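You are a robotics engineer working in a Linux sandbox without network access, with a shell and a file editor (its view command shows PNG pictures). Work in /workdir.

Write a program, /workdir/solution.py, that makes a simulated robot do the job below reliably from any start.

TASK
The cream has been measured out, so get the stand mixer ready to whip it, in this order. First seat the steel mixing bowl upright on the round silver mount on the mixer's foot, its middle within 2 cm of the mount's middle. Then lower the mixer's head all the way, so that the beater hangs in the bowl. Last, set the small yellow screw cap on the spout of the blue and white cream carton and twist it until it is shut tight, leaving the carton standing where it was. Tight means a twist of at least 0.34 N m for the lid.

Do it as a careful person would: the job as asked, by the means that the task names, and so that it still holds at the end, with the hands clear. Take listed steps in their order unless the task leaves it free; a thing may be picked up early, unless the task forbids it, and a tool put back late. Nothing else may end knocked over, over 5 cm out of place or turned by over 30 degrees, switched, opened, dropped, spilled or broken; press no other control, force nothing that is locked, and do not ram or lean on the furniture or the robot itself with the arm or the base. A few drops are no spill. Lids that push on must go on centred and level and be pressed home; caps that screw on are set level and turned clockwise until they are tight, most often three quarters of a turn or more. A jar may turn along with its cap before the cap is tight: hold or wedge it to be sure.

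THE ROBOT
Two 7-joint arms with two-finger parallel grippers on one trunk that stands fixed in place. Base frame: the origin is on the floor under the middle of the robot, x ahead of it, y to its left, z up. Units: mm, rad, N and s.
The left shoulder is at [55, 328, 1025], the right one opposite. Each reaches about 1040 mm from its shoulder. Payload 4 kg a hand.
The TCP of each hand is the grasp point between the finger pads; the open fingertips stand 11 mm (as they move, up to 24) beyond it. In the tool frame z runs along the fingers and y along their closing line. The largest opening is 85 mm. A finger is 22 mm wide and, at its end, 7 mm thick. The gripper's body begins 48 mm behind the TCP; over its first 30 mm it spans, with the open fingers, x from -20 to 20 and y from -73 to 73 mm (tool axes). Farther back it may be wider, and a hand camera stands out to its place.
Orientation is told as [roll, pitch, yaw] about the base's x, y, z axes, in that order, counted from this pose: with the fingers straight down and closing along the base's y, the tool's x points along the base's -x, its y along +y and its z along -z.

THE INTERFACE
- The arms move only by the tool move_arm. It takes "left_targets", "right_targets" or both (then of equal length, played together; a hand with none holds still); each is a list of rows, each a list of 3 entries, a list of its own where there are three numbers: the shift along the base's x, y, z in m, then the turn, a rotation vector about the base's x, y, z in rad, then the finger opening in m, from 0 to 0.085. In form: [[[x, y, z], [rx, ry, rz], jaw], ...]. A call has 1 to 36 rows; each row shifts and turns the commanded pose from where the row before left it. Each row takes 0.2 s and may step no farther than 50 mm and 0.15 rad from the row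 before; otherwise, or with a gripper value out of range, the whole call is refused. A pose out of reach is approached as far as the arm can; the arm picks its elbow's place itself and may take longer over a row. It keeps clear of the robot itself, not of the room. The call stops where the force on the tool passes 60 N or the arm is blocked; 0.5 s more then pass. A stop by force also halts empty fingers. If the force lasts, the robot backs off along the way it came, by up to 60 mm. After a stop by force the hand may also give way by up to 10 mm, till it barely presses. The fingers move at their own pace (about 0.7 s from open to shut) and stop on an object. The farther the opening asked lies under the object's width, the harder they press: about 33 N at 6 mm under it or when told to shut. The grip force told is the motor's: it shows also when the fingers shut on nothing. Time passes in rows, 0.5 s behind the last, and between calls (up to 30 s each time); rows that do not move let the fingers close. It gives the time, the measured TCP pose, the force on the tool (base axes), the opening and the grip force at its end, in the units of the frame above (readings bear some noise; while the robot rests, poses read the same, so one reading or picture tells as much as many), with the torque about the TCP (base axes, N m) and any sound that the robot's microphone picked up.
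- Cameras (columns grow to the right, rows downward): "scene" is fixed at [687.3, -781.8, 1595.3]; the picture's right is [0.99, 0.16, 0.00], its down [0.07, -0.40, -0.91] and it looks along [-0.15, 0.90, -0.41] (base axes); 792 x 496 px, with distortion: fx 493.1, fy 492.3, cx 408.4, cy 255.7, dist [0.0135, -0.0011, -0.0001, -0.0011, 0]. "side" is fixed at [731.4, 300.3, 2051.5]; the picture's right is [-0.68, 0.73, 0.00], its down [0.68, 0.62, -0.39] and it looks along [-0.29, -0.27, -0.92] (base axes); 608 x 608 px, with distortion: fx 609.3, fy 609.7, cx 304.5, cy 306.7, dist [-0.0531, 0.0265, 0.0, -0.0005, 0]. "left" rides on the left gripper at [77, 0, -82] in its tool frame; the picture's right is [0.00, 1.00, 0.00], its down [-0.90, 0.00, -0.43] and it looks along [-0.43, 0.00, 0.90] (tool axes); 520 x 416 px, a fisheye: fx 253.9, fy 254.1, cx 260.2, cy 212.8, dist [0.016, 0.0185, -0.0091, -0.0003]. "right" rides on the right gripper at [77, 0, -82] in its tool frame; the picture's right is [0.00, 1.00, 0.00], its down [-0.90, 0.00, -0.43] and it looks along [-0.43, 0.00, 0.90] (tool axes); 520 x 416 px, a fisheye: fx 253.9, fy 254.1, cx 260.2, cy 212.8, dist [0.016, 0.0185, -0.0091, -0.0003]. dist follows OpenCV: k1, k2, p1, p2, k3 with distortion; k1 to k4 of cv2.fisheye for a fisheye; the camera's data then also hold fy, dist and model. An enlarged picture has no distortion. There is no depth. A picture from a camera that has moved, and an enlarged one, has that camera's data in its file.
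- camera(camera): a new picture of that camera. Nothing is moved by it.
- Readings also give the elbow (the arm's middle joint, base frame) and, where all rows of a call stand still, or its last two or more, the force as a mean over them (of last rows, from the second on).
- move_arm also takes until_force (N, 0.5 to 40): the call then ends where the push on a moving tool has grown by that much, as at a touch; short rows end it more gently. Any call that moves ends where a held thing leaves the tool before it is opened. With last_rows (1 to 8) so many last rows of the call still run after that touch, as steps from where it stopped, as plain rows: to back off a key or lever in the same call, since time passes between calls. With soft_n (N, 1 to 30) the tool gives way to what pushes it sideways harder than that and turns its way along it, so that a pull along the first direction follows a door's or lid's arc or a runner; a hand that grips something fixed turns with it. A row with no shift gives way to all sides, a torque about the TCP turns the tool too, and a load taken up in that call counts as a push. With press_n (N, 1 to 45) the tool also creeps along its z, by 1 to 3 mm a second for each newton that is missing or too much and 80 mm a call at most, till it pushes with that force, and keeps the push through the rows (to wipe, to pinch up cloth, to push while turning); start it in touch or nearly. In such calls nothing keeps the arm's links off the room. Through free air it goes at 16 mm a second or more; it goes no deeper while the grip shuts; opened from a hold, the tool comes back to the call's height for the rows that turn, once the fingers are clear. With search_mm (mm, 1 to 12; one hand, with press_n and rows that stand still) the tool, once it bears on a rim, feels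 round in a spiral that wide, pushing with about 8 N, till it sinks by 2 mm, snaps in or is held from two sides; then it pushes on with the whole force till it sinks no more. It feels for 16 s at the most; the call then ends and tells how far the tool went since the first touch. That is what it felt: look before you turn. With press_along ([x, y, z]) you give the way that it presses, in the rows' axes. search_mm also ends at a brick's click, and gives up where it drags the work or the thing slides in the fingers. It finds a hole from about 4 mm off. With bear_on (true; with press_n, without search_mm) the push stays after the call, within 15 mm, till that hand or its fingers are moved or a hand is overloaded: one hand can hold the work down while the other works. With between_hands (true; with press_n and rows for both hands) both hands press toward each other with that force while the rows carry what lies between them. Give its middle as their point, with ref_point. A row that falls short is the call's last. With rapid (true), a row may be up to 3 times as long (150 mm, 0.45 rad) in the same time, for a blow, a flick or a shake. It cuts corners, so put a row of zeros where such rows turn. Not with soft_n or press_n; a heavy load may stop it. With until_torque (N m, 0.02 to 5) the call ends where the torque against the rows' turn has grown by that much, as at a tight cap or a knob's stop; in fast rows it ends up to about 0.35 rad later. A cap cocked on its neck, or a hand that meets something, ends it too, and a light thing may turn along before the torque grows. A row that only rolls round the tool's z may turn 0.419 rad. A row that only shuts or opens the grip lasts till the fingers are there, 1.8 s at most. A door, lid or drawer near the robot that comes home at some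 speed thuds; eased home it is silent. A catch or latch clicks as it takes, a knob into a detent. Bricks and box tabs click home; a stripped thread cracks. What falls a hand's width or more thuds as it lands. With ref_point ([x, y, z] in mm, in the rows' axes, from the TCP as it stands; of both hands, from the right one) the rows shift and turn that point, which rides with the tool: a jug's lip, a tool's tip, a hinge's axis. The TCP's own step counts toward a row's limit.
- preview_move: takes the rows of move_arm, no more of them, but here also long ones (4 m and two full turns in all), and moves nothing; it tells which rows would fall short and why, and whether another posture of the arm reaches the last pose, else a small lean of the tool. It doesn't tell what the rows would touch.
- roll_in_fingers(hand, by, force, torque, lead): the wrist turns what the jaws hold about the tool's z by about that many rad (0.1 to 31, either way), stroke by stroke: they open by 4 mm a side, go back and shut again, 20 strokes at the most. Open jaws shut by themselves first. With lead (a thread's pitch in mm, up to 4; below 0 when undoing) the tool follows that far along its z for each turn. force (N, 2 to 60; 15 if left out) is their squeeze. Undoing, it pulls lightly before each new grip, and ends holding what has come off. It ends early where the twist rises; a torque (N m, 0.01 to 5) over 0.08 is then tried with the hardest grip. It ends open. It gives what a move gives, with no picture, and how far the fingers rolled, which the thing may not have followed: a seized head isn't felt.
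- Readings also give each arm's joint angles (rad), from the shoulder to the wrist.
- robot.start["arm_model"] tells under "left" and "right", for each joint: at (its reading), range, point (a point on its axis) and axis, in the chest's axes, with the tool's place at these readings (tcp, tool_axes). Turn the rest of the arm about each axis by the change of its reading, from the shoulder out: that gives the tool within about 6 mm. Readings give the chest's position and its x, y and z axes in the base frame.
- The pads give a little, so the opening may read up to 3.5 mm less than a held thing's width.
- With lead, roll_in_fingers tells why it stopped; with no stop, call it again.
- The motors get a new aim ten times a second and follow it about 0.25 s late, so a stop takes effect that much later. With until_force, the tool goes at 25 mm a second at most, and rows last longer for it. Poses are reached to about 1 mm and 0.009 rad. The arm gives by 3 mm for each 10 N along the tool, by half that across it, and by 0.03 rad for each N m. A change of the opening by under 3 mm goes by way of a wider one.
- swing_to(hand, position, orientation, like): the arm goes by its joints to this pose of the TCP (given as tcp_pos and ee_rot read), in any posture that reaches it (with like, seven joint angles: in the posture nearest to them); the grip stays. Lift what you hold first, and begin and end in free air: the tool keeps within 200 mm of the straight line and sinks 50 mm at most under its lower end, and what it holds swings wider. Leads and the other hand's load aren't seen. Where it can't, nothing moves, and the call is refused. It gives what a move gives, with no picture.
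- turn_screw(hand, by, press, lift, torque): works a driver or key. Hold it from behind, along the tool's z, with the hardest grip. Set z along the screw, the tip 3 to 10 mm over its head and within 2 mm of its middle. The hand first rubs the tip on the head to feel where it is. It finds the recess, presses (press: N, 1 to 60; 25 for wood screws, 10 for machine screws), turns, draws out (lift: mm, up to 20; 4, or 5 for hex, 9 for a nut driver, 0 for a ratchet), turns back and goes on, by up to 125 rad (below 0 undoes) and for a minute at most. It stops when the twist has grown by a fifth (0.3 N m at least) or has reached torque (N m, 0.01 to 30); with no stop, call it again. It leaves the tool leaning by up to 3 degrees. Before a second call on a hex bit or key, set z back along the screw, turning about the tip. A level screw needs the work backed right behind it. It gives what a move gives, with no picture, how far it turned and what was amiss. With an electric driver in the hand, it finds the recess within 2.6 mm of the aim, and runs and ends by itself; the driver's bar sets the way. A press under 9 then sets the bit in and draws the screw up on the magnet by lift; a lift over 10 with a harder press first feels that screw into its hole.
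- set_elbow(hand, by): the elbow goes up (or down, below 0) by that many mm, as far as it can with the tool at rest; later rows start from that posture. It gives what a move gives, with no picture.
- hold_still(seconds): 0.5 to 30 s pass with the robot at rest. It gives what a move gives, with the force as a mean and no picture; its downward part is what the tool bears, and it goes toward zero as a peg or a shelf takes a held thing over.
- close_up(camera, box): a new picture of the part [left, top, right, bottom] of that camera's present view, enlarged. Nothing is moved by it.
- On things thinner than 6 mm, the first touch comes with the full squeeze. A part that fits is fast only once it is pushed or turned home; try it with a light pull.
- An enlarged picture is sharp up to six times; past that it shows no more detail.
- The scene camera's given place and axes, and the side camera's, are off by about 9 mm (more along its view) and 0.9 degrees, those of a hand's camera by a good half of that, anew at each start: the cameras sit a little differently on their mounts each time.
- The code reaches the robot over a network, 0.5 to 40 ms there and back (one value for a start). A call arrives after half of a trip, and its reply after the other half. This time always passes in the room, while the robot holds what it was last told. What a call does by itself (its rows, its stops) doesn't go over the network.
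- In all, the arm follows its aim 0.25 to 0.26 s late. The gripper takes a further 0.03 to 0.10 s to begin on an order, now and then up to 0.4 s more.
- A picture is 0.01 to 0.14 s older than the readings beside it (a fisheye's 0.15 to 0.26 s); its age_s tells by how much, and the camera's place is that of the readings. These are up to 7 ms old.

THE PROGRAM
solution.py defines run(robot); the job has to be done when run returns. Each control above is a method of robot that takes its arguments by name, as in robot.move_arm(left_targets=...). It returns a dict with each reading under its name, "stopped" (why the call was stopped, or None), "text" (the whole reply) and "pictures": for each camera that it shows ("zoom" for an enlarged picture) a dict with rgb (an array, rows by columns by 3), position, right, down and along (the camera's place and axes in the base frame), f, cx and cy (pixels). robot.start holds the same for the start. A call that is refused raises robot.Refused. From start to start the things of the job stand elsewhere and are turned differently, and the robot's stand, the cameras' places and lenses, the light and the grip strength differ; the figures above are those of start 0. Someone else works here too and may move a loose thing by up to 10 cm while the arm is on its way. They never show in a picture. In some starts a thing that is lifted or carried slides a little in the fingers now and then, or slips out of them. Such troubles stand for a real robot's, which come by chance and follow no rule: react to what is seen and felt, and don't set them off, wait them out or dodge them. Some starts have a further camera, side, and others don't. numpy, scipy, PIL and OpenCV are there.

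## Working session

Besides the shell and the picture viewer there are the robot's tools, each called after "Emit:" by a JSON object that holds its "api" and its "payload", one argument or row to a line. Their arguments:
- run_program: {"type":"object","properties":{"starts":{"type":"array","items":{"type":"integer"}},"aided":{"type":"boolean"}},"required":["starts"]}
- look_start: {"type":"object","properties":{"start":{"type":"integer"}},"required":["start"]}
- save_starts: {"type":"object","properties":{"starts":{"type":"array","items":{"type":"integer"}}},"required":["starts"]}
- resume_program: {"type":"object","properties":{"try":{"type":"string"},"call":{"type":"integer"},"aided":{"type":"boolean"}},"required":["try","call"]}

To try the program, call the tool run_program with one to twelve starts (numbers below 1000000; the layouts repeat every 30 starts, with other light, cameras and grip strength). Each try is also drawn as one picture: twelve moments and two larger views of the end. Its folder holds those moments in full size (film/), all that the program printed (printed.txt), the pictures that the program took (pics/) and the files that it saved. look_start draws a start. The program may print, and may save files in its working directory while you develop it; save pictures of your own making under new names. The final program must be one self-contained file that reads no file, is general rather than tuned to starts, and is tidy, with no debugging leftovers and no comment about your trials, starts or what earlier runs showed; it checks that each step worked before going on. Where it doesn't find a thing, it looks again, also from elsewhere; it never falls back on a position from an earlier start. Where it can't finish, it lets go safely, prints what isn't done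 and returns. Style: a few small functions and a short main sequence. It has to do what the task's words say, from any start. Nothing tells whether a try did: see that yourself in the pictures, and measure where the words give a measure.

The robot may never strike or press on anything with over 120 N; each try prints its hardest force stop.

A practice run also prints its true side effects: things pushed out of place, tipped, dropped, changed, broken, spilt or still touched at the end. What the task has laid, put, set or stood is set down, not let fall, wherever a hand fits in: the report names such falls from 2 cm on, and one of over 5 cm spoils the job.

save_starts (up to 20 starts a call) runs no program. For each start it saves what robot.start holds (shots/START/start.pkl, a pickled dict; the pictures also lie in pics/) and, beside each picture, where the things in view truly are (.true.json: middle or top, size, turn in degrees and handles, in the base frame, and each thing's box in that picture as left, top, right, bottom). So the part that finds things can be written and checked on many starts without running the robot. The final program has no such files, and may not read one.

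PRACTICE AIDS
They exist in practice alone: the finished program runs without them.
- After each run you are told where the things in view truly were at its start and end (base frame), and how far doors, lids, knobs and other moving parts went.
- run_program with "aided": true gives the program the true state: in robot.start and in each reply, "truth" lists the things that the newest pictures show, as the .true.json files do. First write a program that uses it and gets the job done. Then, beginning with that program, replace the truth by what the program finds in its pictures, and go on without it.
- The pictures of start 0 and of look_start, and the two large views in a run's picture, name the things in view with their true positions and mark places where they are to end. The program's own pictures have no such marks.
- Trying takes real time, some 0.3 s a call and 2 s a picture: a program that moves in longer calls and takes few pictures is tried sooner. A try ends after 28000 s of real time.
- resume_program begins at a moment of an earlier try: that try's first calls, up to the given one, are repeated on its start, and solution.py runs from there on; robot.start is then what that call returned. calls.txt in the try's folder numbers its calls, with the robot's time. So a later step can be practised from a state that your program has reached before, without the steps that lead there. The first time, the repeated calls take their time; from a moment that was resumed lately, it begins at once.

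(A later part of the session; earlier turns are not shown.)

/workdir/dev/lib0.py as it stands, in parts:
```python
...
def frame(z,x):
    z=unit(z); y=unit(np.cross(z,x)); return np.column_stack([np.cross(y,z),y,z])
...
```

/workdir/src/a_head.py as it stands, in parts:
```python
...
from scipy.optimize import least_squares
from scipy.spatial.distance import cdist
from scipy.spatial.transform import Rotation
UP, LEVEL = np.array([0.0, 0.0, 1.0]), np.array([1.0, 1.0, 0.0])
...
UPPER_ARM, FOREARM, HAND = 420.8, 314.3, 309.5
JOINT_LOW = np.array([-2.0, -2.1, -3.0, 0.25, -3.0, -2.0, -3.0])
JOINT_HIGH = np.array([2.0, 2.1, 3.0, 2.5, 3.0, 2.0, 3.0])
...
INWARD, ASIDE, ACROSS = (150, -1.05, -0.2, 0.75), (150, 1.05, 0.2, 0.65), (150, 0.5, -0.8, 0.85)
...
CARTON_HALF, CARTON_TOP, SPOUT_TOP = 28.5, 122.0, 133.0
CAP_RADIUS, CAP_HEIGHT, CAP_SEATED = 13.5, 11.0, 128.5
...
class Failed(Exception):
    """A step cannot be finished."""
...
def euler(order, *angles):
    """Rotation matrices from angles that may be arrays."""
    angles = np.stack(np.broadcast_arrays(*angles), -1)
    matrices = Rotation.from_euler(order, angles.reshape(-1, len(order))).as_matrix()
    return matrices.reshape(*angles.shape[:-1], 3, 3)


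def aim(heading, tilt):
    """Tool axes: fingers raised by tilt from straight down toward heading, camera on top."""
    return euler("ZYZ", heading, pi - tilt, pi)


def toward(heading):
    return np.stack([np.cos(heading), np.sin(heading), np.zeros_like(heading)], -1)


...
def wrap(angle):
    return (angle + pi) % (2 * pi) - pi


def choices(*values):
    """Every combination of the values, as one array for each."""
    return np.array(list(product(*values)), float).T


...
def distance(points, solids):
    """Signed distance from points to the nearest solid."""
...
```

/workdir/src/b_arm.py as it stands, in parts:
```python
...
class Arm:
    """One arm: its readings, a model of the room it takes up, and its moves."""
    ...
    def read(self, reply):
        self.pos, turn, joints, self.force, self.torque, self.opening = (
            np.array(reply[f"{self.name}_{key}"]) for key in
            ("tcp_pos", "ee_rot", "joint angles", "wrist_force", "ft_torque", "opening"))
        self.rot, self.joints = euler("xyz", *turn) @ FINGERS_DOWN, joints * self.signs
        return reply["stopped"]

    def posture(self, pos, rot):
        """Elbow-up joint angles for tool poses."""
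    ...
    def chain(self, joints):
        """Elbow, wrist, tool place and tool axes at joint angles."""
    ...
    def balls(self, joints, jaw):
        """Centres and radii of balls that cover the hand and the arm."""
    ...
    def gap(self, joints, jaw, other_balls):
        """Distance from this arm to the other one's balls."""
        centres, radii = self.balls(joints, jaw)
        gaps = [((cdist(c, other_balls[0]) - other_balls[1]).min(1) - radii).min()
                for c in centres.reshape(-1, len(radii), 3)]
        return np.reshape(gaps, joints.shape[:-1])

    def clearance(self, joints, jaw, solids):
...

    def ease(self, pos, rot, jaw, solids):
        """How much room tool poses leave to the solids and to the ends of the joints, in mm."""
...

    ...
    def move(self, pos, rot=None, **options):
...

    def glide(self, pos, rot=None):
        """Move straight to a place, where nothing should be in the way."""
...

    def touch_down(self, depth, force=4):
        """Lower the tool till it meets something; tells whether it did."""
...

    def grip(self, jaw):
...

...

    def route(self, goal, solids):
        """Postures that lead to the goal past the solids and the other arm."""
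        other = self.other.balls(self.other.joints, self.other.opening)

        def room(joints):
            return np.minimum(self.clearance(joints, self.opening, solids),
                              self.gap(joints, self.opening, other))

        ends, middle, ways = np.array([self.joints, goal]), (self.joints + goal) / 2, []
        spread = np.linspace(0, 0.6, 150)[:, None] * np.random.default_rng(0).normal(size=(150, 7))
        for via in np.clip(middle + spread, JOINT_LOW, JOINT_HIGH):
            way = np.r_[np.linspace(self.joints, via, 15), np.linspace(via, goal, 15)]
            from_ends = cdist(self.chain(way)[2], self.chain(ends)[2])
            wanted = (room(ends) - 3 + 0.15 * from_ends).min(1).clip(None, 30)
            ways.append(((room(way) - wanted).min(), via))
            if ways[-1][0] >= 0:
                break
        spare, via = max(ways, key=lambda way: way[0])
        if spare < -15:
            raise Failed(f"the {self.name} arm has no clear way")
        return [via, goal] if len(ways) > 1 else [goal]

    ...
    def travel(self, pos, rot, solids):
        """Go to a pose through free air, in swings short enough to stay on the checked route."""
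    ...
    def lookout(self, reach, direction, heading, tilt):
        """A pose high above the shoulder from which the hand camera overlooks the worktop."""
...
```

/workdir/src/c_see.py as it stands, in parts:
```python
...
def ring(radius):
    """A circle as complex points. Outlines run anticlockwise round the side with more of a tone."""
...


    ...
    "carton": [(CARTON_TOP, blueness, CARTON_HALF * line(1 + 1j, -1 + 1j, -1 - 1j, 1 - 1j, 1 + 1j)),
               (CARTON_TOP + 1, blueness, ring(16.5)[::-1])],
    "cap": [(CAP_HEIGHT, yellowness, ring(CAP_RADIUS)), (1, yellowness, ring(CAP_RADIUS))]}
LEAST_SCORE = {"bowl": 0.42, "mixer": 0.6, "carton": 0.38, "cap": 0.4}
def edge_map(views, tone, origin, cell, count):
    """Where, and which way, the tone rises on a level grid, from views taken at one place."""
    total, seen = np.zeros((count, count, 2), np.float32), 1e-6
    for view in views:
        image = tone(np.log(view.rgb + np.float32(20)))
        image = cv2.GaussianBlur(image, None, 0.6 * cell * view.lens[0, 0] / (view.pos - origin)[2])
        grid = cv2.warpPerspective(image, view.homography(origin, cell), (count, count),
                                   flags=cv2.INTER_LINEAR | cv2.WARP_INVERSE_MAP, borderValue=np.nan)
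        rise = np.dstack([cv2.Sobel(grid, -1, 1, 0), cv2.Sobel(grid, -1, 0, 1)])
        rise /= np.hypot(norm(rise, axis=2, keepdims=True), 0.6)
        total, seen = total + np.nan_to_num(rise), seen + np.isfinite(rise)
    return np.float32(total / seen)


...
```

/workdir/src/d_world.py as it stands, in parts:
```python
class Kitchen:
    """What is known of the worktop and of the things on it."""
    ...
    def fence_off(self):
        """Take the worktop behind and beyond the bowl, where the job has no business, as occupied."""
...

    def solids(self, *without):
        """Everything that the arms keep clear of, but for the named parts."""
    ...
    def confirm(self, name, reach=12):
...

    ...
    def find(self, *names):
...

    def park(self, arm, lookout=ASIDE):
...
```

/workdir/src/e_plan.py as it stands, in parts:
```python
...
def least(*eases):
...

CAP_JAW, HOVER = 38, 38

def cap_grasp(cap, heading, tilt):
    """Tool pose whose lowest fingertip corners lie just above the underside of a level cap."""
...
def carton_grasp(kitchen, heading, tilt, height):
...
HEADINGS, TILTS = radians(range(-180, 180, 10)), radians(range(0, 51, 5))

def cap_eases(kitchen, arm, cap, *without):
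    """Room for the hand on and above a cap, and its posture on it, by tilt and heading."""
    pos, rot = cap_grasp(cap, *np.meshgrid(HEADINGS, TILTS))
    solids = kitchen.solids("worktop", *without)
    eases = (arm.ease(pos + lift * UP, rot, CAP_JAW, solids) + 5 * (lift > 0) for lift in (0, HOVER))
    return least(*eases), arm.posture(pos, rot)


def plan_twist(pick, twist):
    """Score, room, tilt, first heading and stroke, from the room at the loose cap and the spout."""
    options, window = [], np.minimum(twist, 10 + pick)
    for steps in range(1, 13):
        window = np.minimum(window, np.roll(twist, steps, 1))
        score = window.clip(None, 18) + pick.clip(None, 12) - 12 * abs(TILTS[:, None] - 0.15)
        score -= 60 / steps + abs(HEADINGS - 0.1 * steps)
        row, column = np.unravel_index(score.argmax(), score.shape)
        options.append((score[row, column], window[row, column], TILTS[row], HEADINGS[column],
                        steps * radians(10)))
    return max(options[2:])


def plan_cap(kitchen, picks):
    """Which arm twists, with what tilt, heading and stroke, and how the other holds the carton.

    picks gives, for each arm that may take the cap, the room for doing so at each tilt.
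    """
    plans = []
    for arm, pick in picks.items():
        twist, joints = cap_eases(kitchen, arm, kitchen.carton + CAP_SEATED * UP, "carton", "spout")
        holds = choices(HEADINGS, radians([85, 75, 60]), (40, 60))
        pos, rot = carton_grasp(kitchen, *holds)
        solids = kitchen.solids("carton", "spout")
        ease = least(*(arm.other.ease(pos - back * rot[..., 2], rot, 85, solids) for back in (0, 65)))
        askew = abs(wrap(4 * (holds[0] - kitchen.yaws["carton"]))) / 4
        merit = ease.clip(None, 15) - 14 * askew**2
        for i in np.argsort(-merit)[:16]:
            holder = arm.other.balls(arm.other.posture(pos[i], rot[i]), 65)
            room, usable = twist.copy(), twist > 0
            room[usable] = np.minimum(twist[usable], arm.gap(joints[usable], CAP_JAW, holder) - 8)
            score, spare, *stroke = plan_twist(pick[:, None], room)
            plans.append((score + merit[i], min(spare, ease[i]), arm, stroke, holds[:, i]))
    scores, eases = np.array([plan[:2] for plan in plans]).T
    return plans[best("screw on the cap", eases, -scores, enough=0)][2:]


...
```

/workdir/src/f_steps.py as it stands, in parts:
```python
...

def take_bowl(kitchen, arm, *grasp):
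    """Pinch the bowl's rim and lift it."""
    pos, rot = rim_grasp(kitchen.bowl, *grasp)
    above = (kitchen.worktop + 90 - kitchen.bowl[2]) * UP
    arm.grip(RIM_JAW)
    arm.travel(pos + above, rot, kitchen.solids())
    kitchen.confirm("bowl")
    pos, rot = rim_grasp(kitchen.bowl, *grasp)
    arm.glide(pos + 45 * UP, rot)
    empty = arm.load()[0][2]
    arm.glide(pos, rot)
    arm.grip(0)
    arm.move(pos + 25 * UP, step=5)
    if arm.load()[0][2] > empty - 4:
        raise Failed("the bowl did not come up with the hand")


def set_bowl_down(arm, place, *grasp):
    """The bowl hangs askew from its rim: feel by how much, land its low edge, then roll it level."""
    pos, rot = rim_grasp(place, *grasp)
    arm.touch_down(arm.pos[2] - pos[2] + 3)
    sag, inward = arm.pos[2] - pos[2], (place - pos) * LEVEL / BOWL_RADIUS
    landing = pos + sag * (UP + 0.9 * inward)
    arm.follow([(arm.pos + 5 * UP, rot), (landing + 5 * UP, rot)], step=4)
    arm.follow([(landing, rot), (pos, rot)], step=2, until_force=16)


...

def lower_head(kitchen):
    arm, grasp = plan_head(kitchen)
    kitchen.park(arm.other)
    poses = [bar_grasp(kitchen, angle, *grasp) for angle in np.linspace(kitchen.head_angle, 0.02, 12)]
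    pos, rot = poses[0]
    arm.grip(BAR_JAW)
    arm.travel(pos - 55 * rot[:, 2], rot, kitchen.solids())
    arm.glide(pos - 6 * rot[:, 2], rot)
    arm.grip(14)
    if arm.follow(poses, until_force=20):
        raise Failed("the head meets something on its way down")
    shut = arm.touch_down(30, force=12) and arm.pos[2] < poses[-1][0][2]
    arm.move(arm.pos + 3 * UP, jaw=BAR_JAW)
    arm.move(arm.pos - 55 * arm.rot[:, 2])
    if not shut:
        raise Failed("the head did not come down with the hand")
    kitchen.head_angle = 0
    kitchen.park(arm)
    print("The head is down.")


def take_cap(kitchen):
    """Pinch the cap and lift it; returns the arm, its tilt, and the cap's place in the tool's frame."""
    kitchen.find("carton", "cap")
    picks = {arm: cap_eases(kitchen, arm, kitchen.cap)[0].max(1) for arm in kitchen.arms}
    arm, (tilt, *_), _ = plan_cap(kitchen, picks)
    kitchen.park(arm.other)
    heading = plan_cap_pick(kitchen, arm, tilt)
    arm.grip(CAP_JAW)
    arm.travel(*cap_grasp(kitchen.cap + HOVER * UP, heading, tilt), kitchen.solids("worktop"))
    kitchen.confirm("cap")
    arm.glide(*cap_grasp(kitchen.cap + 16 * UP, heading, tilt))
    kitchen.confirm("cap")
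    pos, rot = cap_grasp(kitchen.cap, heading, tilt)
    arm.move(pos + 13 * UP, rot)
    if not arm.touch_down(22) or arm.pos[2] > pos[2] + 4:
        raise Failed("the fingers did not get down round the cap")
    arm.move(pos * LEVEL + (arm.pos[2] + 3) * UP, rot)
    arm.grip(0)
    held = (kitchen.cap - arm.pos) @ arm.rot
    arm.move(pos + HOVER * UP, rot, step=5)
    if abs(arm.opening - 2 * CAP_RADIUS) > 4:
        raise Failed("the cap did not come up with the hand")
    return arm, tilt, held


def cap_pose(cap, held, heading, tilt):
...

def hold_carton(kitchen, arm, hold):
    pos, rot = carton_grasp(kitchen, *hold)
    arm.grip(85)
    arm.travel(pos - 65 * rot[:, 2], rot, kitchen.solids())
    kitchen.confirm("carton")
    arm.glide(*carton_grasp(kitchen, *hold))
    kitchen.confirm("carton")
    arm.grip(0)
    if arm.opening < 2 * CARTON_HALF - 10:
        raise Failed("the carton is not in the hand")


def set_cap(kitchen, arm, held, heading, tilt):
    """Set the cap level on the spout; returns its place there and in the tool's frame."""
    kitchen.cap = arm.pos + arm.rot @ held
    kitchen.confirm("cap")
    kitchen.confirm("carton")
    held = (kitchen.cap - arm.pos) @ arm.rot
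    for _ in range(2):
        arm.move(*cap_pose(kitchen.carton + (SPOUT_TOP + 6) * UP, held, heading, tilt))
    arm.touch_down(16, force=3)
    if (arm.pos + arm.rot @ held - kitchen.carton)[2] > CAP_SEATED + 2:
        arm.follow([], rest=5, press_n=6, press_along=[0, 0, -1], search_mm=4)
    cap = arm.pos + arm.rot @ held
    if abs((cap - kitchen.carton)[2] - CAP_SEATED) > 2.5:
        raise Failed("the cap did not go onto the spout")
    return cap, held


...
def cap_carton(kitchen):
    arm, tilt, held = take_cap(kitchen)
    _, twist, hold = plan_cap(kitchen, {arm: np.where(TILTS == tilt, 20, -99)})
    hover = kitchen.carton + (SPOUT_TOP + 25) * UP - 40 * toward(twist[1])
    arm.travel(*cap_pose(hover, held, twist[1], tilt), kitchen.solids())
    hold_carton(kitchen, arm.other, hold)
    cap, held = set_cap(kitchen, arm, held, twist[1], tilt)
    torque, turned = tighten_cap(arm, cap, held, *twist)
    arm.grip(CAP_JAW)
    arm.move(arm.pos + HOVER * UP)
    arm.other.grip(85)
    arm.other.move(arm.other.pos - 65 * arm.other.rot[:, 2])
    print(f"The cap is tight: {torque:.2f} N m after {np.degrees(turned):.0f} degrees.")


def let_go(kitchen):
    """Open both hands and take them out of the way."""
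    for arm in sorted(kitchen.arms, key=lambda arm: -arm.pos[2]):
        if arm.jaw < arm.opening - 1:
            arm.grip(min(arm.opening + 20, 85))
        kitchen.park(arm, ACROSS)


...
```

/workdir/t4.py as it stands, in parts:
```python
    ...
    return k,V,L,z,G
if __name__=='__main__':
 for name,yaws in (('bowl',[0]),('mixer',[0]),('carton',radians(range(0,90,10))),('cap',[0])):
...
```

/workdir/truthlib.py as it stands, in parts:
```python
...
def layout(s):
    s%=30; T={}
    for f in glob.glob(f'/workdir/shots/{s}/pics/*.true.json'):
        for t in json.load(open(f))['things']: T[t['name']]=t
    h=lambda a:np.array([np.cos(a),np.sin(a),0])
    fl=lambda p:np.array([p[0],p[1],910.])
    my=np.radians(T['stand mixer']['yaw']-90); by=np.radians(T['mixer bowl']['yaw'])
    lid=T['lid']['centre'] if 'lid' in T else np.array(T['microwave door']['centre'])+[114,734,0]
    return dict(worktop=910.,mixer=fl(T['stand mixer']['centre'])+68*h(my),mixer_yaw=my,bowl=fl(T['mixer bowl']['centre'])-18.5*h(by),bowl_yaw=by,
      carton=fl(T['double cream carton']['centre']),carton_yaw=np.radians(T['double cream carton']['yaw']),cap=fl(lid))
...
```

View /workdir/my/a.png

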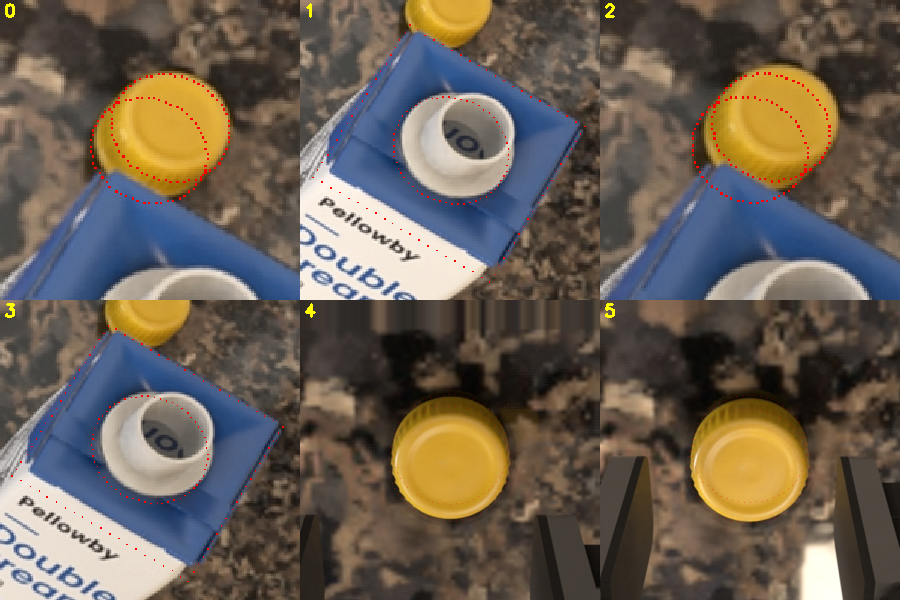

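```bash
cd /workdir && python - <<'EOF'
s=open('src/c_see.py').read()
s=s.replace("    return np.float32(total / seen)","    return cv2.GaussianBlur(np.float32(total / seen), None, 0.9 / cell)")
s=s.replace('(CARTON_TOP + 1, blueness, ring(16.5)[::-1])','(CARTON_TOP + 1.5, blueness, ring(16)[::-1])').replace('[(CAP_HEIGHT, yellowness, ring(CAP_RADIUS)), (1, yellowness, ring(CAP_RADIUS))]','[(CAP_HEIGHT - 1, yellowness, ring(13)), (1, yellowness, ring(13))]')
open('src/c_see.py','w').write(s)
s=open('src/f_steps.py').read()
s=s.replace("(SPOUT_TOP + 25) * UP - 40","(SPOUT_TOP + 65) * UP - 35")
open('src/f_steps.py','w').write(s)
EOF
cat > dry.py <<'EOF'
import sys,time,glob
from truthlib import *
exec(''.join(open(f).read() for f in sorted(glob.glob('/workdir/src/[a-f]_*.py'))))
np.set_printoptions(precision=0,suppress=True)
log=[]; D=lambda x:np.round(np.degrees(x)).astype(int)
def put(a,pos,rot): a.pos,a.rot,a.joints=pos,rot,a.posture(pos,rot)
def follow(a,poses,jaw=None,**k):
    if jaw is not None: a.jaw=jaw; a.opening=jaw if jaw else {'take_bowl':6,'hold_carton':57}.get(sys._getframe(2).f_code.co_name,27)
    for p in poses:
        put(a,*p); g=a.gap(a.joints,a.opening,a.other.balls(a.other.joints,a.other.opening))
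        if g<5: log.append(f'GAP{g:.0f}')
        if norm(a.chain(a.joints)[2]-a.pos)>1: log.append('REACH')
def swing(a,j): a.joints=j; a.pos,a.rot=a.chain(j)[2:]
Arm.follow,Arm.swing=follow,swing
Arm.load=lambda a,n=3:np.array([[0,0,-7*(a.opening==6)],[0,0,0]])
def td(a,depth,force=4):
    w=sys._getframe(1).f_code.co_name
    put(a,a.pos-{'set_bowl_down':depth-15,'lower_head':8,'take_cap':14,'set_cap':10.5}.get(w,5)*UP,a.rot); return True
Arm.touch_down=td
Kitchen.glance=lambda *a:True
def tighten_cap(arm,cap,held,tilt,heading,stroke): put(arm,*cap_pose(cap,held,heading-stroke,tilt)); return .5,5
_b=best
def best(what,ease,cost,enough=20):
    i=_b(what,ease,cost,enough); log.append(f'{what[:4]}{ease[i]:.0f}'); return i
_r=Arm.route
def route(a,goal,solids):
    o=a.other.balls(a.other.joints,a.other.opening); room=lambda j:np.minimum(a.clearance(j,a.opening,solids),a.gap(j,a.opening,o))
    try: r=_r(a,goal,solids)
    except Failed: log.append(f'ends{room(np.array([a.joints,goal]))}'); raise
    P=[a.joints,*r]; m=min(room(np.linspace(p,q,40)).min() for p,q in zip(P,P[1:]))
    if m<15: log.append(f'ROUTE:{sys._getframe(2).f_code.co_name}:{m:.0f}{room(np.array([a.joints,goal]))}')
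    return r
Arm.route=route
for nm,fm in dict(plan_bowl_release=lambda r:f'{D(r[:2])}{r[2]:+.0f}',plan_head=lambda r:f'{r[0].name[0]}{D(r[1][0])},{r[1][1]}',plan_cap=lambda r:f'{r[0].name[0]}{D(r[1])}{D(r[2][:2])}').items():
    def mk(f,fm):
        def g(*a): r=f(*a); log.append(fm(r)) if fm(r) not in log else log.pop(); return r
        return g
    globals()[nm]=mk(globals()[nm],fm)
_print=print; print=lambda *a:0
def dry(s,seed=0):
    k=Kitchen(Fake); L=layout(s); k.__dict__.update(L); k.yaws={n:L[n+'_yaw'] for n in('mixer','bowl','carton')}; k.fence_off(); log.clear(); t=time.time()
    if seed:
        rng=np.random.default_rng(seed*100+s); n=rng.choice(['bowl','carton','cap']); p0=L[n]; ax=euler('Z',L['bowl_yaw']-pi/2)
        for _ in range(200):
            p=p0+rng.uniform(50,100)*toward(rng.uniform(0,7)); r={'bowl':100,'carton':45,'cap':20}[n]; w=(p-L['cap'])@ax+[720,240,0]
            if distance(p+30*UP,k.solids('worktop',n,*{'bowl':['handle','unseen'],'carton':['spout'],'cap':[]}[n]))>r+10 and 400+r*.7<w[0]<980 and w[1]<335 and np.hypot(max(592-w[0],0),max(w[1]+307,0))>r and (n=='cap' or norm(p-L['cap'])>r+20): setattr(k,n,p); log.append(f'{n}{(p-p0)[:2]}'); break
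    for a in k.arms: put(a,*a.lookout(*ACROSS)); a.opening=a.jaw=5
    try:
        for st in (seat_bowl,lower_head,cap_carton,let_go): st(k); log.append('|')
    except Failed as e: log.append('FAIL '+str(e))
    _print(s,*log,f'{time.time()-t:.0f}s',flush=True)
if __name__=='__main__':
    for s in (map(int,sys.argv[2:]) if sys.argv[2:] else range(30)): dry(s,int(sys.argv[1]))
EOF
python dry.py 0 | tr -s ' '
```

```text
0 seat14 [48 46]+1 carr19 | lowe38 r0,0.6 | scre9 l[ 10 40 100][-10 85] take22 ends[65. 13.] FAIL the right arm has no clear way 3s
1 seat14 [90 46]+1 carr19 | lowe9 l0,0.3 | scre18 l[ 10 -40 50][110 75] take46 | ends[35. 65.] FAIL the right arm has no clear way 4s
2 seat14 [48 46]+1 carr19 | lowe38 l-10,0.6 | scre9 l[30 10 50][-20 85] take20 ends[65. 47.] FAIL the right arm has no clear way 3s
3 seat14 [48 46]+1 carr19 | lowe38 r0,0.6 | scre13 l[ 0 30 60][ 0 75] take24 ends[65. 12.] FAIL the right arm has no clear way 3s
4 seat14 [48 46]+1 carr19 | lowe39 l0,0.6 | scre9 l[30 40 80][ 0 85] take1 ends[65. 57.] FAIL the right arm has no clear way 3s
5 seat14 [54 46]+1 carr18 | lowe36 r-10,0.6 | scre9 l[ 10 90 100][40 85] take21 | | 4s
6 seat14 [48 46]+1 carr19 | lowe31 r0,0.6 | scre9 l[ 10 40 100][-10 85] take18 ends[65. 43.] FAIL the right arm has no clear way 3s
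7 seat14 [48 46]+1 carr19 | lowe35 r-10,0.6 | scre9 l[30 30 60][ 0 85] take23 ends[65. 58.] FAIL the right arm has no clear way 2s
8 seat14 [48 46]+1 carr19 | lowe30 l0,0.6 | scre9 l[ 10 50 100][ 0 85] take7 ROUTE:take_cap:15[387. 16.] ROUTE:cap_carton:5[ 5. 61.] ends[65. 37.] FAIL the right arm has no clear way 3s
9 seat14 [48 46]+1 carr19 | lowe39 l0,0.6 | scre9 l[ 10 60 100][10 85] take14 ends[65. 58.] FAIL the right arm has no clear way 3s
10 seat14 [48 46]+1 carr19 | lowe39 l0,0.6 | scre20 l[ 10 -80 60][70 75] take47 ends[65. 35.] FAIL the right arm has no clear way 3s
11 seat14 [48 46]+1 carr18 | lowe33 r0,0.6 | scre9 l[ 10 70 120][-10 85] take-0 ROUTE:take_cap:13[387. 13.] scre7 l[ 10 50 100][ 0 85] ROUTE:cap_carton:13[13. 65.] ends[65. 55.] FAIL the right arm has no clear way 3s
12 seat14 [48 46]+1 carr19 | lowe28 l-20,0.6 | scre6 l[20 50 60][20 75] take30 ends[65. 65.] FAIL the right arm has no clear way 3s
13 seat14 [48 46]+1 carr19 | lowe33 l0,0.6 | scre20 l[ 10 -80 60][70 75] take31 | | 3s
14 seat14 [48 46]+1 carr19 | lowe38 l-10,0.6 | scre9 l[ 10 60 100][10 85] take49 ends[65. 37.] FAIL the right arm has no clear way 3s
15 seat14 [48 46]+1 carr19 | lowe39 l0,0.6 | scre12 l[ 5 -130 60][10 75] take39 ends[65. 42.] FAIL the right arm has no clear way 3s
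16 seat14 [30 46]-1 carr18 | lowe43 l-80,0.0 | scre20 l[ 10 -80 60][70 75] take21 | | 4s
17 seat14 [42 46]-1 carr18 | lowe38 l-90,0.0 | scre18 l[ 20 -40 80][100 75] take50 | | 4s
18 seat14 [54 46]+1 carr19 | lowe35 r-10,0.6 | scre18 l[ 10 -140 50][10 75] take21 ends[65. 42.] FAIL the right arm has no clear way 3s
19 seat14 [48 46]+1 carr19 | lowe39 l0,0.6 | scre9 l[ 5 80 100][30 85] take17 ends[65. 22.] FAIL the right arm has no clear way 3s
20 seat14 [48 46]+1 carr19 | lowe39 l0,0.6 | scre13 l[ 0 30 60][ 0 75] take16 ends[65. -8.] FAIL the right arm has no clear way 3s
21 seat14 [48 46]+1 carr19 | lowe33 l10,0.6 | scre13 l[ 0 30 60][ 0 75] take28 ends[65. 14.] FAIL the right arm has no clear way 3s
22 seat14 [48 46]+1 carr19 | lowe39 l0,0.6 | scre9 l[25 40 80][ 0 85] take6 ends[65. 58.] FAIL the right arm has no clear way 3s
23 seat14 [48 46]+1 carr19 | lowe28 l-20,0.6 | scre6 l[20 20 60][-10 75] take16 ends[65. 60.] FAIL the right arm has no clear way 3s
24 seat14 [48 46]+1 carr19 | lowe35 r-10,0.6 | scre9 l[30 10 40][ 0 85] take21 ends[65. 56.] FAIL the right arm has no clear way 2s
25 seat14 [48 46]+1 carr19 | lowe39 l0,0.6 | scre9 l[ 20 50 120][-10 85] take2 scre9 l[20 30 80][-10 85] ends[65. 47.] FAIL the right arm has no clear way 3s
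26 seat14 [42 46]-1 carr18 | lowe24 l-90,0.0 | scre18 l[ 10 -60 60][90 75] take14 | | 4s
27 seat14 [48 46]+1 carr19 | lowe39 l0,0.6 | scre20 l[ 10 -100 60][50 75] take47 | | 3s
28 seat14 [-66 46]+1 carr17 | lowe31 l-90,0.0 | scre20 l[ 10 -100 60][50 75] take39 | | 3s
29 seat13 [-60 46]+1 carr19 | lowe40 l-90,0.0 | scre17 l[ 5 -100 60][50 75] take29 | | 3s
```

```bash
cd /workdir && python - <<'EOF'
s=open('src/b_arm.py').read()
a=s.index("    def route"); b=s.index("    def swing")
s=s[:a]+'''    def route(self, goal, solids):
        """Postures that lead to the goal past the solids and the other arm."""
        other, ends = self.other.balls(self.other.joints, self.other.opening), np.array([self.joints, goal])

        def room(joints):
            return np.minimum(self.clearance(joints, self.opening, solids),
                              self.gap(joints, self.opening, other))

        def clear(joints):
            return room(joints) > (end_rooms - 5 + 40 * cdist(joints, ends)).min(1).clip(None, 30)

        end_rooms = room(ends)
        scatter = np.random.default_rng(0).normal(size=(600, 7)) * [4, 3, 1, 3, 4, 3, 3] / 10
        nodes = np.r_[ends, np.clip(np.linspace(*ends, 600) + scatter, JOINT_LOW, JOINT_HIGH)]
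        return shortest_way(nodes[clear(nodes)], clear)

'''+s[b:]
open('src/b_arm.py','w').write(s)
s=open('src/a_head.py').read()
s=s.replace("from scipy.spatial.distance","from scipy.sparse.csgraph import dijkstra\nfrom scipy.spatial.distance")
s+='''def shortest_way(nodes, clear):
    """The nodes that lead from the first one to the second along clear lines."""
    costs = cdist(nodes, nodes)**1.5 + 0.6
    for _ in range(400):
        onward, way = dijkstra(costs, indices=1, return_predecessors=True)[1], [0]
        while onward[way[-1]] >= 0:
            way.append(onward[way[-1]])
        blocked = [(a, b) for a, b in zip(way, way[1:])
                   if not clear(np.linspace(nodes[a], nodes[b], 14)).all()]
        if not blocked and len(way) > 1:
            return nodes[way[1:]]
        for a, b in blocked:
            costs[a, b] = costs[b, a] = np.inf
    raise Failed("an arm has no clear way")


'''
open('src/a_head.py','w').write(s)
s=open('src/e_plan.py').read()
a=s.index("        holds = choices(HEADINGS"); b=s.index("        for i in np.argsort(-merit)")
s=s[:a]+"        holds, ease, merit = carton_holds(kitchen, arm.other)\n"+s[b:]
s=s.replace("arm.other.posture(pos[i], rot[i]), 65)","arm.other.posture(*carton_grasp(kitchen, *holds[:, i])), 65)")
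s=s.replace("def plan_twist(",'''def carton_holds(kitchen, arm):
    """Ways to hold the carton from the side, with the room that each leaves and its merit."""
    holds = choices(radians(range(-180, 180, 5)), radians([82, 72, 60]), (40, 60))
    pos, rot = carton_grasp(kitchen, *holds)
    solids = kitchen.solids("carton", "spout")
    askew = abs(wrap(4 * (holds[0] - kitchen.yaws["carton"]))) / 4
    apart = norm(pos - HAND * rot[..., 2] - arm.other.shoulder, axis=1)
    ease = least(*(arm.ease(pos - back * rot[..., 2], rot, 85, solids) for back in (0, 65)),
                 100 * (0.53 - askew), apart - 210)
    return holds, ease, ease.clip(None, 15) - 20 * askew**2 + apart.clip(None, 400) / 20


def plan_twist(''')
open('src/e_plan.py','w').write(s)
EOF
(python dry.py 0 $(seq 0 14) > my/d1.txt & python dry.py 0 $(seq 15 29) > my/d2.txt; wait); cat my/d1.txt my/d2.txt | tr -s ' ' | sed -E 's/ seat[^|]*\|[^|]*\|//'
```

```text
0 scre14 l[ 5 90 90][45 82] take32 | | 5s
1 scre14 l[ 10 -10 80][115 82] take46 | ends[45. 65.] FAIL an arm has no clear way 9s
2 scre11 l[30 10 50][-20 82] take20 ends[65. 46.] FAIL an arm has no clear way 6s
3 scre11 l[ 10 -60 110][65 82] take47 | | 6s
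4 scre11 l[25 30 70][ 0 82] take1 scre14 l[25 30 60][ 0 82] ends[65. 56.] FAIL an arm has no clear way 6s
5 scre14 l[ 5 80 80][40 82] take24 | | 5s
6 scre14 l[10 20 70][-15 82] take18 ends[65. 35.] FAIL an arm has no clear way 7s
7 scre9 l[30 30 40][30 82] take23 ends[65. 52.] FAIL an arm has no clear way 6s
8 scre14 l[10 40 80][ 0 82] take7 scre14 l[10 30 70][-5 82] ROUTE:cap_carton:5[ 5. 64.] ends[65. 44.] FAIL an arm has no clear way 7s
9 scre5 l[ 0 60 70][25 72] take14 ROUTE:take_cap:14[387. 14.] REACH | | 4s
10 scre14 l[ 10 -40 120][80 82] take47 | | 5s
11 scre7 l[ 5 20 50][-5 72] take-1 ROUTE:take_cap:9[387. 9.] ROUTE:cap_carton:9[ 9. 53.] ends[65. 32.] FAIL an arm has no clear way 7s
12 scre1 r[50 70 40][-70 72] take19 | | 4s
13 scre13 l[ 10 -40 110][80 82] take31 | | 5s
14 scre11 l[ 5 50 80][10 82] take30 | | 5s
15 scre14 l[ 5 -120 60][ 5 82] take39 ends[65. 46.] FAIL an arm has no clear way 7s
16 scre17 l[ 10 -80 50][75 72] take21 | | 4s
17 scre14 l[ 10 -20 120][100 82] take43 | | 3s
18 scre14 l[15 50 80][10 82] take22 ends[65. 41.] FAIL an arm has no clear way 7s
19 scre11 l[ 5 70 80][30 82] take17 | | 6s
20 scre12 l[ 10 -60 100][65 82] take47 | | 4s
21 scre7 l[ 10 -60 100][65 82] take45 ROUTE:hold_carton:14[65. 14.] | ROUTE:park:14[14. 65.] | 4s
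22 scre-1 l[20 40 70][ 5 72] take3 ends[65. 46.] FAIL an arm has no clear way 7s
23 scre14 l[20 20 60][-10 82] take16 ends[65. 51.] FAIL an arm has no clear way 6s
24 scre13 l[30 10 40][ 0 82] take21 ends[65. 54.] FAIL an arm has no clear way 6s
25 scre12 l[20 40 90][-5 82] take2 scre14 l[20 30 70][-5 82] ends[65. 57.] FAIL an arm has no clear way 7s
26 scre14 l[ 10 -40 100][85 82] take14 | | 3s
27 scre14 l[ 5 100 90][55 82] take39 | | 5s
28 scre14 l[ 10 -60 100][60 82] take39 | | 3s
29 scre14 l[ 5 90 90][45 82] take29 | | 3s
```

```bash
cd /workdir && python - <<'EOF'
s=open('src/e_plan.py').read()
s=s[:s.index("def cap_eases")]+'''def cap_room(kitchen, arm, cap, *without):
    """Room for the hand on and above a cap by tilt and heading, as a function of the other arm."""
    pos, rot = cap_grasp(cap, *np.meshgrid(HEADINGS, TILTS))
    solids, joints = kitchen.solids("worktop", *without), arm.posture(pos, rot)
    ease = least(arm.ease(pos, rot, CAP_JAW, solids), arm.ease(pos + HOVER * UP, rot, CAP_JAW, solids) + 8)

    def beside(balls):
        room, usable = ease.copy(), ease > -4
        room[usable] = np.minimum(ease[usable], arm.gap(joints[usable], CAP_JAW, balls) - 8)
        return room

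    return beside


def carton_holds(kitchen, arm):
    """The better ways to hold the carton from the side, each with its room and its cost."""
    holds = choices(radians(range(-180, 180, 6)), radians([82, 70, 58]), (40, 60))
    pos, rot = carton_grasp(kitchen, *holds)
    solids = kitchen.solids("carton", "spout")
    askew = abs(wrap(4 * (holds[0] - kitchen.yaws["carton"]))) / 4
    apart = norm(pos - HAND * rot[..., 2] - arm.other.shoulder, axis=1)
    ease = least(*(arm.ease(pos - back * rot[..., 2], rot, 85, solids) for back in (0, 65)),
                 100 * (0.53 - askew), apart - 210)
    cost = 20 * askew**2 + (400 - apart).clip(0) / 20
    return [(holds[:, i], ease[i], cost[i])
            for i in np.argsort(cost - ease.clip(None, 15))[:30] if ease[i] > -4]


def plan_twist(pick, twist):
    """Room, cost, tilt, first heading and stroke, from the room at the loose cap and the spout."""
    steps = np.arange(4, 13)[:, None, None]
    room = np.minimum.accumulate([np.roll(twist, step, 1) for step in range(13)])[4:].clip(None, 18)
    pick = pick.max(1, keepdims=True).clip(None, 12)
    cost = 12 * abs(TILTS[:, None] - 0.15) + 50 / steps + abs(HEADINGS - 0.1 * steps) - room - pick
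    k, row, column = index = np.unravel_index(cost.argmin(), cost.shape)
    return min(room[index], pick[row, 0]), cost[index], TILTS[row], HEADINGS[column], radians(10 * k + 40)


def plan_cap(kitchen):
    """The twisting arm, its heading at the loose cap, its twist, and the other arm's hold."""
    plans = []
    for arm in kitchen.arms:
        at_cap = cap_room(kitchen, arm, kitchen.cap)
        at_spout = cap_room(kitchen, arm, kitchen.carton + CAP_SEATED * UP, "carton", "spout")
        for hold, hold_room, hold_cost in carton_holds(kitchen, arm.other):
            holder = arm.other.balls(arm.other.posture(*carton_grasp(kitchen, *hold)), 68)
            pick = at_cap(holder)
            room, cost, *twist = plan_twist(pick, at_spout(holder))
            merit = pick[TILTS == twist[0]][0].clip(None, 20) - 2 * abs(wrap(HEADINGS - twist[1]))
            plans.append((min(room, hold_room), cost + hold_cost - min(hold_room, 15),
                          arm, HEADINGS[merit.argmax()], twist, hold))
    if not plans:
        raise Failed("there is no room to hold the carton")
    rooms, costs = np.array([plan[:2] for plan in plans]).T
    return plans[best("screw on the cap", rooms, costs, enough=0)][2:]


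'''
s=s.replace("CAP_JAW, HOVER = 38, 38","CAP_JAW, HOVER = 38, 45")
open('src/e_plan.py','w').write(s)

s=open('src/f_steps.py').read()
a=s.index("def take_cap"); b=s.index("def set_cap")
s=s[:a]+'''def hold_carton(kitchen, arm, hold, hover):
    """Grip the carton low on its sides, while the other hand watches from above."""
    pos, rot = carton_grasp(kitchen, *hold)
    kitchen.park(arm.other)
    arm.grip(85)
    arm.travel(pos - 65 * rot[:, 2], rot, kitchen.solids())
    arm.other.grip(CAP_JAW)
    kitchen.confirm("carton")
    arm.other.travel(*hover, kitchen.solids())
    kitchen.confirm("carton")
    pos, rot = carton_grasp(kitchen, *hold)
    arm.glide(pos - 60 * rot[:, 2], rot)
    arm.glide(pos, rot)
    kitchen.confirm("carton")
    arm.grip(0)
    if arm.opening < 2 * CARTON_HALF - 10:
        raise Failed("the carton is not in the hand")


def take_cap(kitchen, arm, heading, tilt):
    """Pinch the cap and lift it; returns its place in the tool's frame."""
    arm.travel(*cap_grasp(kitchen.cap + HOVER * UP, heading, tilt), kitchen.solids("worktop"))
    kitchen.confirm("cap")
    arm.glide(*cap_grasp(kitchen.cap + 16 * UP, heading, tilt))
    kitchen.confirm("cap")
    pos, rot = cap_grasp(kitchen.cap, heading, tilt)
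    arm.move(pos + 13 * UP, rot)
    if not arm.touch_down(22) or arm.pos[2] > pos[2] + 4:
        raise Failed("the fingers did not get down round the cap")
    arm.move(pos * LEVEL + (arm.pos[2] + 3) * UP, rot)
    arm.grip(0)
    held = (kitchen.cap - arm.pos) @ arm.rot
    arm.move(pos + HOVER * UP, rot, step=5)
    if abs(arm.opening - 2 * CAP_RADIUS) > 4:
        raise Failed("the cap did not come up with the hand")
    return held


def cap_pose(cap, held, heading, tilt):
    rot = aim(heading, tilt)
    return cap - rot @ held, rot


'''+s[b:]
a=s.index("    arm, tilt, held = take_cap"); b=s.index("    torque, turned =")
s=s[:a]+'''    kitchen.find("carton", "cap")
    arm, pick_heading, twist, hold = plan_cap(kitchen)
    tilt, heading, _ = twist
    hover = cap_grasp(kitchen.carton + (CAP_SEATED + HOVER) * UP - 35 * toward(heading), heading, tilt)
    hold_carton(kitchen, arm.other, hold, hover)
    held = take_cap(kitchen, arm, pick_heading, tilt)
    arm.travel(*hover, kitchen.solids("worktop"))
    cap, held = set_cap(kitchen, arm, held, heading, tilt)
'''+s[b:]
s=s.replace("    arm.other.grip(85)\n    arm.other.move(","    kitchen.park(arm)\n    arm.other.grip(85)\n    arm.other.move(")
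s=s.replace("            arm.grip(min(arm.opening + 20, 85))\n        kitchen.park(arm, ACROSS)","            arm.grip(min(arm.opening + 20, 85))\n        kitchen.park(arm)")
open('src/f_steps.py','w').write(s)
EOF
cat > dry.sh <<'EOF'
cd /workdir; export OMP_NUM_THREADS=1 OPENBLAS_NUM_THREADS=1; (python dry.py $1 $(seq 0 14) > my/d1.txt & python dry.py $1 $(seq 15 29) > my/d2.txt; wait); cat my/d1.txt my/d2.txt | tr -s ' '
EOF
bash dry.sh 0 | sed -E 's/ seat[^|]*\|[^|]*\|//'
```

```text
0 scre11 l30[ 5 90] | | 4s
1 scre12 l-10[ 10 -10] | | 6s
2 FAIL there is no room to screw on the cap 2s
3 scre12 l-60[ 10 -60] | | 4s
4 FAIL there is no room to screw on the cap 2s
5 scre12 l80[ 5 80] | | 4s
6 scre12 l10[10 20] | | 3s
7 FAIL there is no room to screw on the cap 2s
8 scre5 l-60[10 30] ROUTE:take_cap:0[19. 0.] ROUTE:cap_carton:0[ 0. 22.] | | 3s
9 scre4 l-30[ 5 50] | | 3s
10 scre12 l-50[ 10 -50] | | 5s
11 scre-0 l-150[10 60] ROUTE:take_cap:14[14. 20.] ROUTE:cap_carton:12[20. 12.] | | 3s
12 scre12 l10[20 60] | | 3s
13 scre12 l-40[ 10 -50] | | 4s
14 scre10 l40[ 5 50] ROUTE:take_cap:9[ 9. 69.] ROUTE:cap_carton:6[72. 6.] | | 4s
15 scre12 l-90[ 5 -120] | | 3s
16 scre12 l-150[ 10 -50] | | 3s
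17 scre12 l-30[ 10 -30] | | 4s
18 scre12 l70[10 50] | | 4s
19 scre11 l40[ 5 70] | | 4s
20 scre10 l-60[ 10 -60] | | 4s
21 scre12 r20[45 80] | | 3s
22 FAIL there is no room to screw on the cap 2s
23 scre12 l10[20 20] | | 3s
24 FAIL there is no room to screw on the cap 2s
25 FAIL there is no room to screw on the cap 2s
26 scre12 l-110[ 10 -40] | | 4s
27 scre12 l60[ 5 90] | | 4s
28 scre12 l-60[ 10 -60] | | 4s
29 scre12 l20[ 5 80] | | 3s
```

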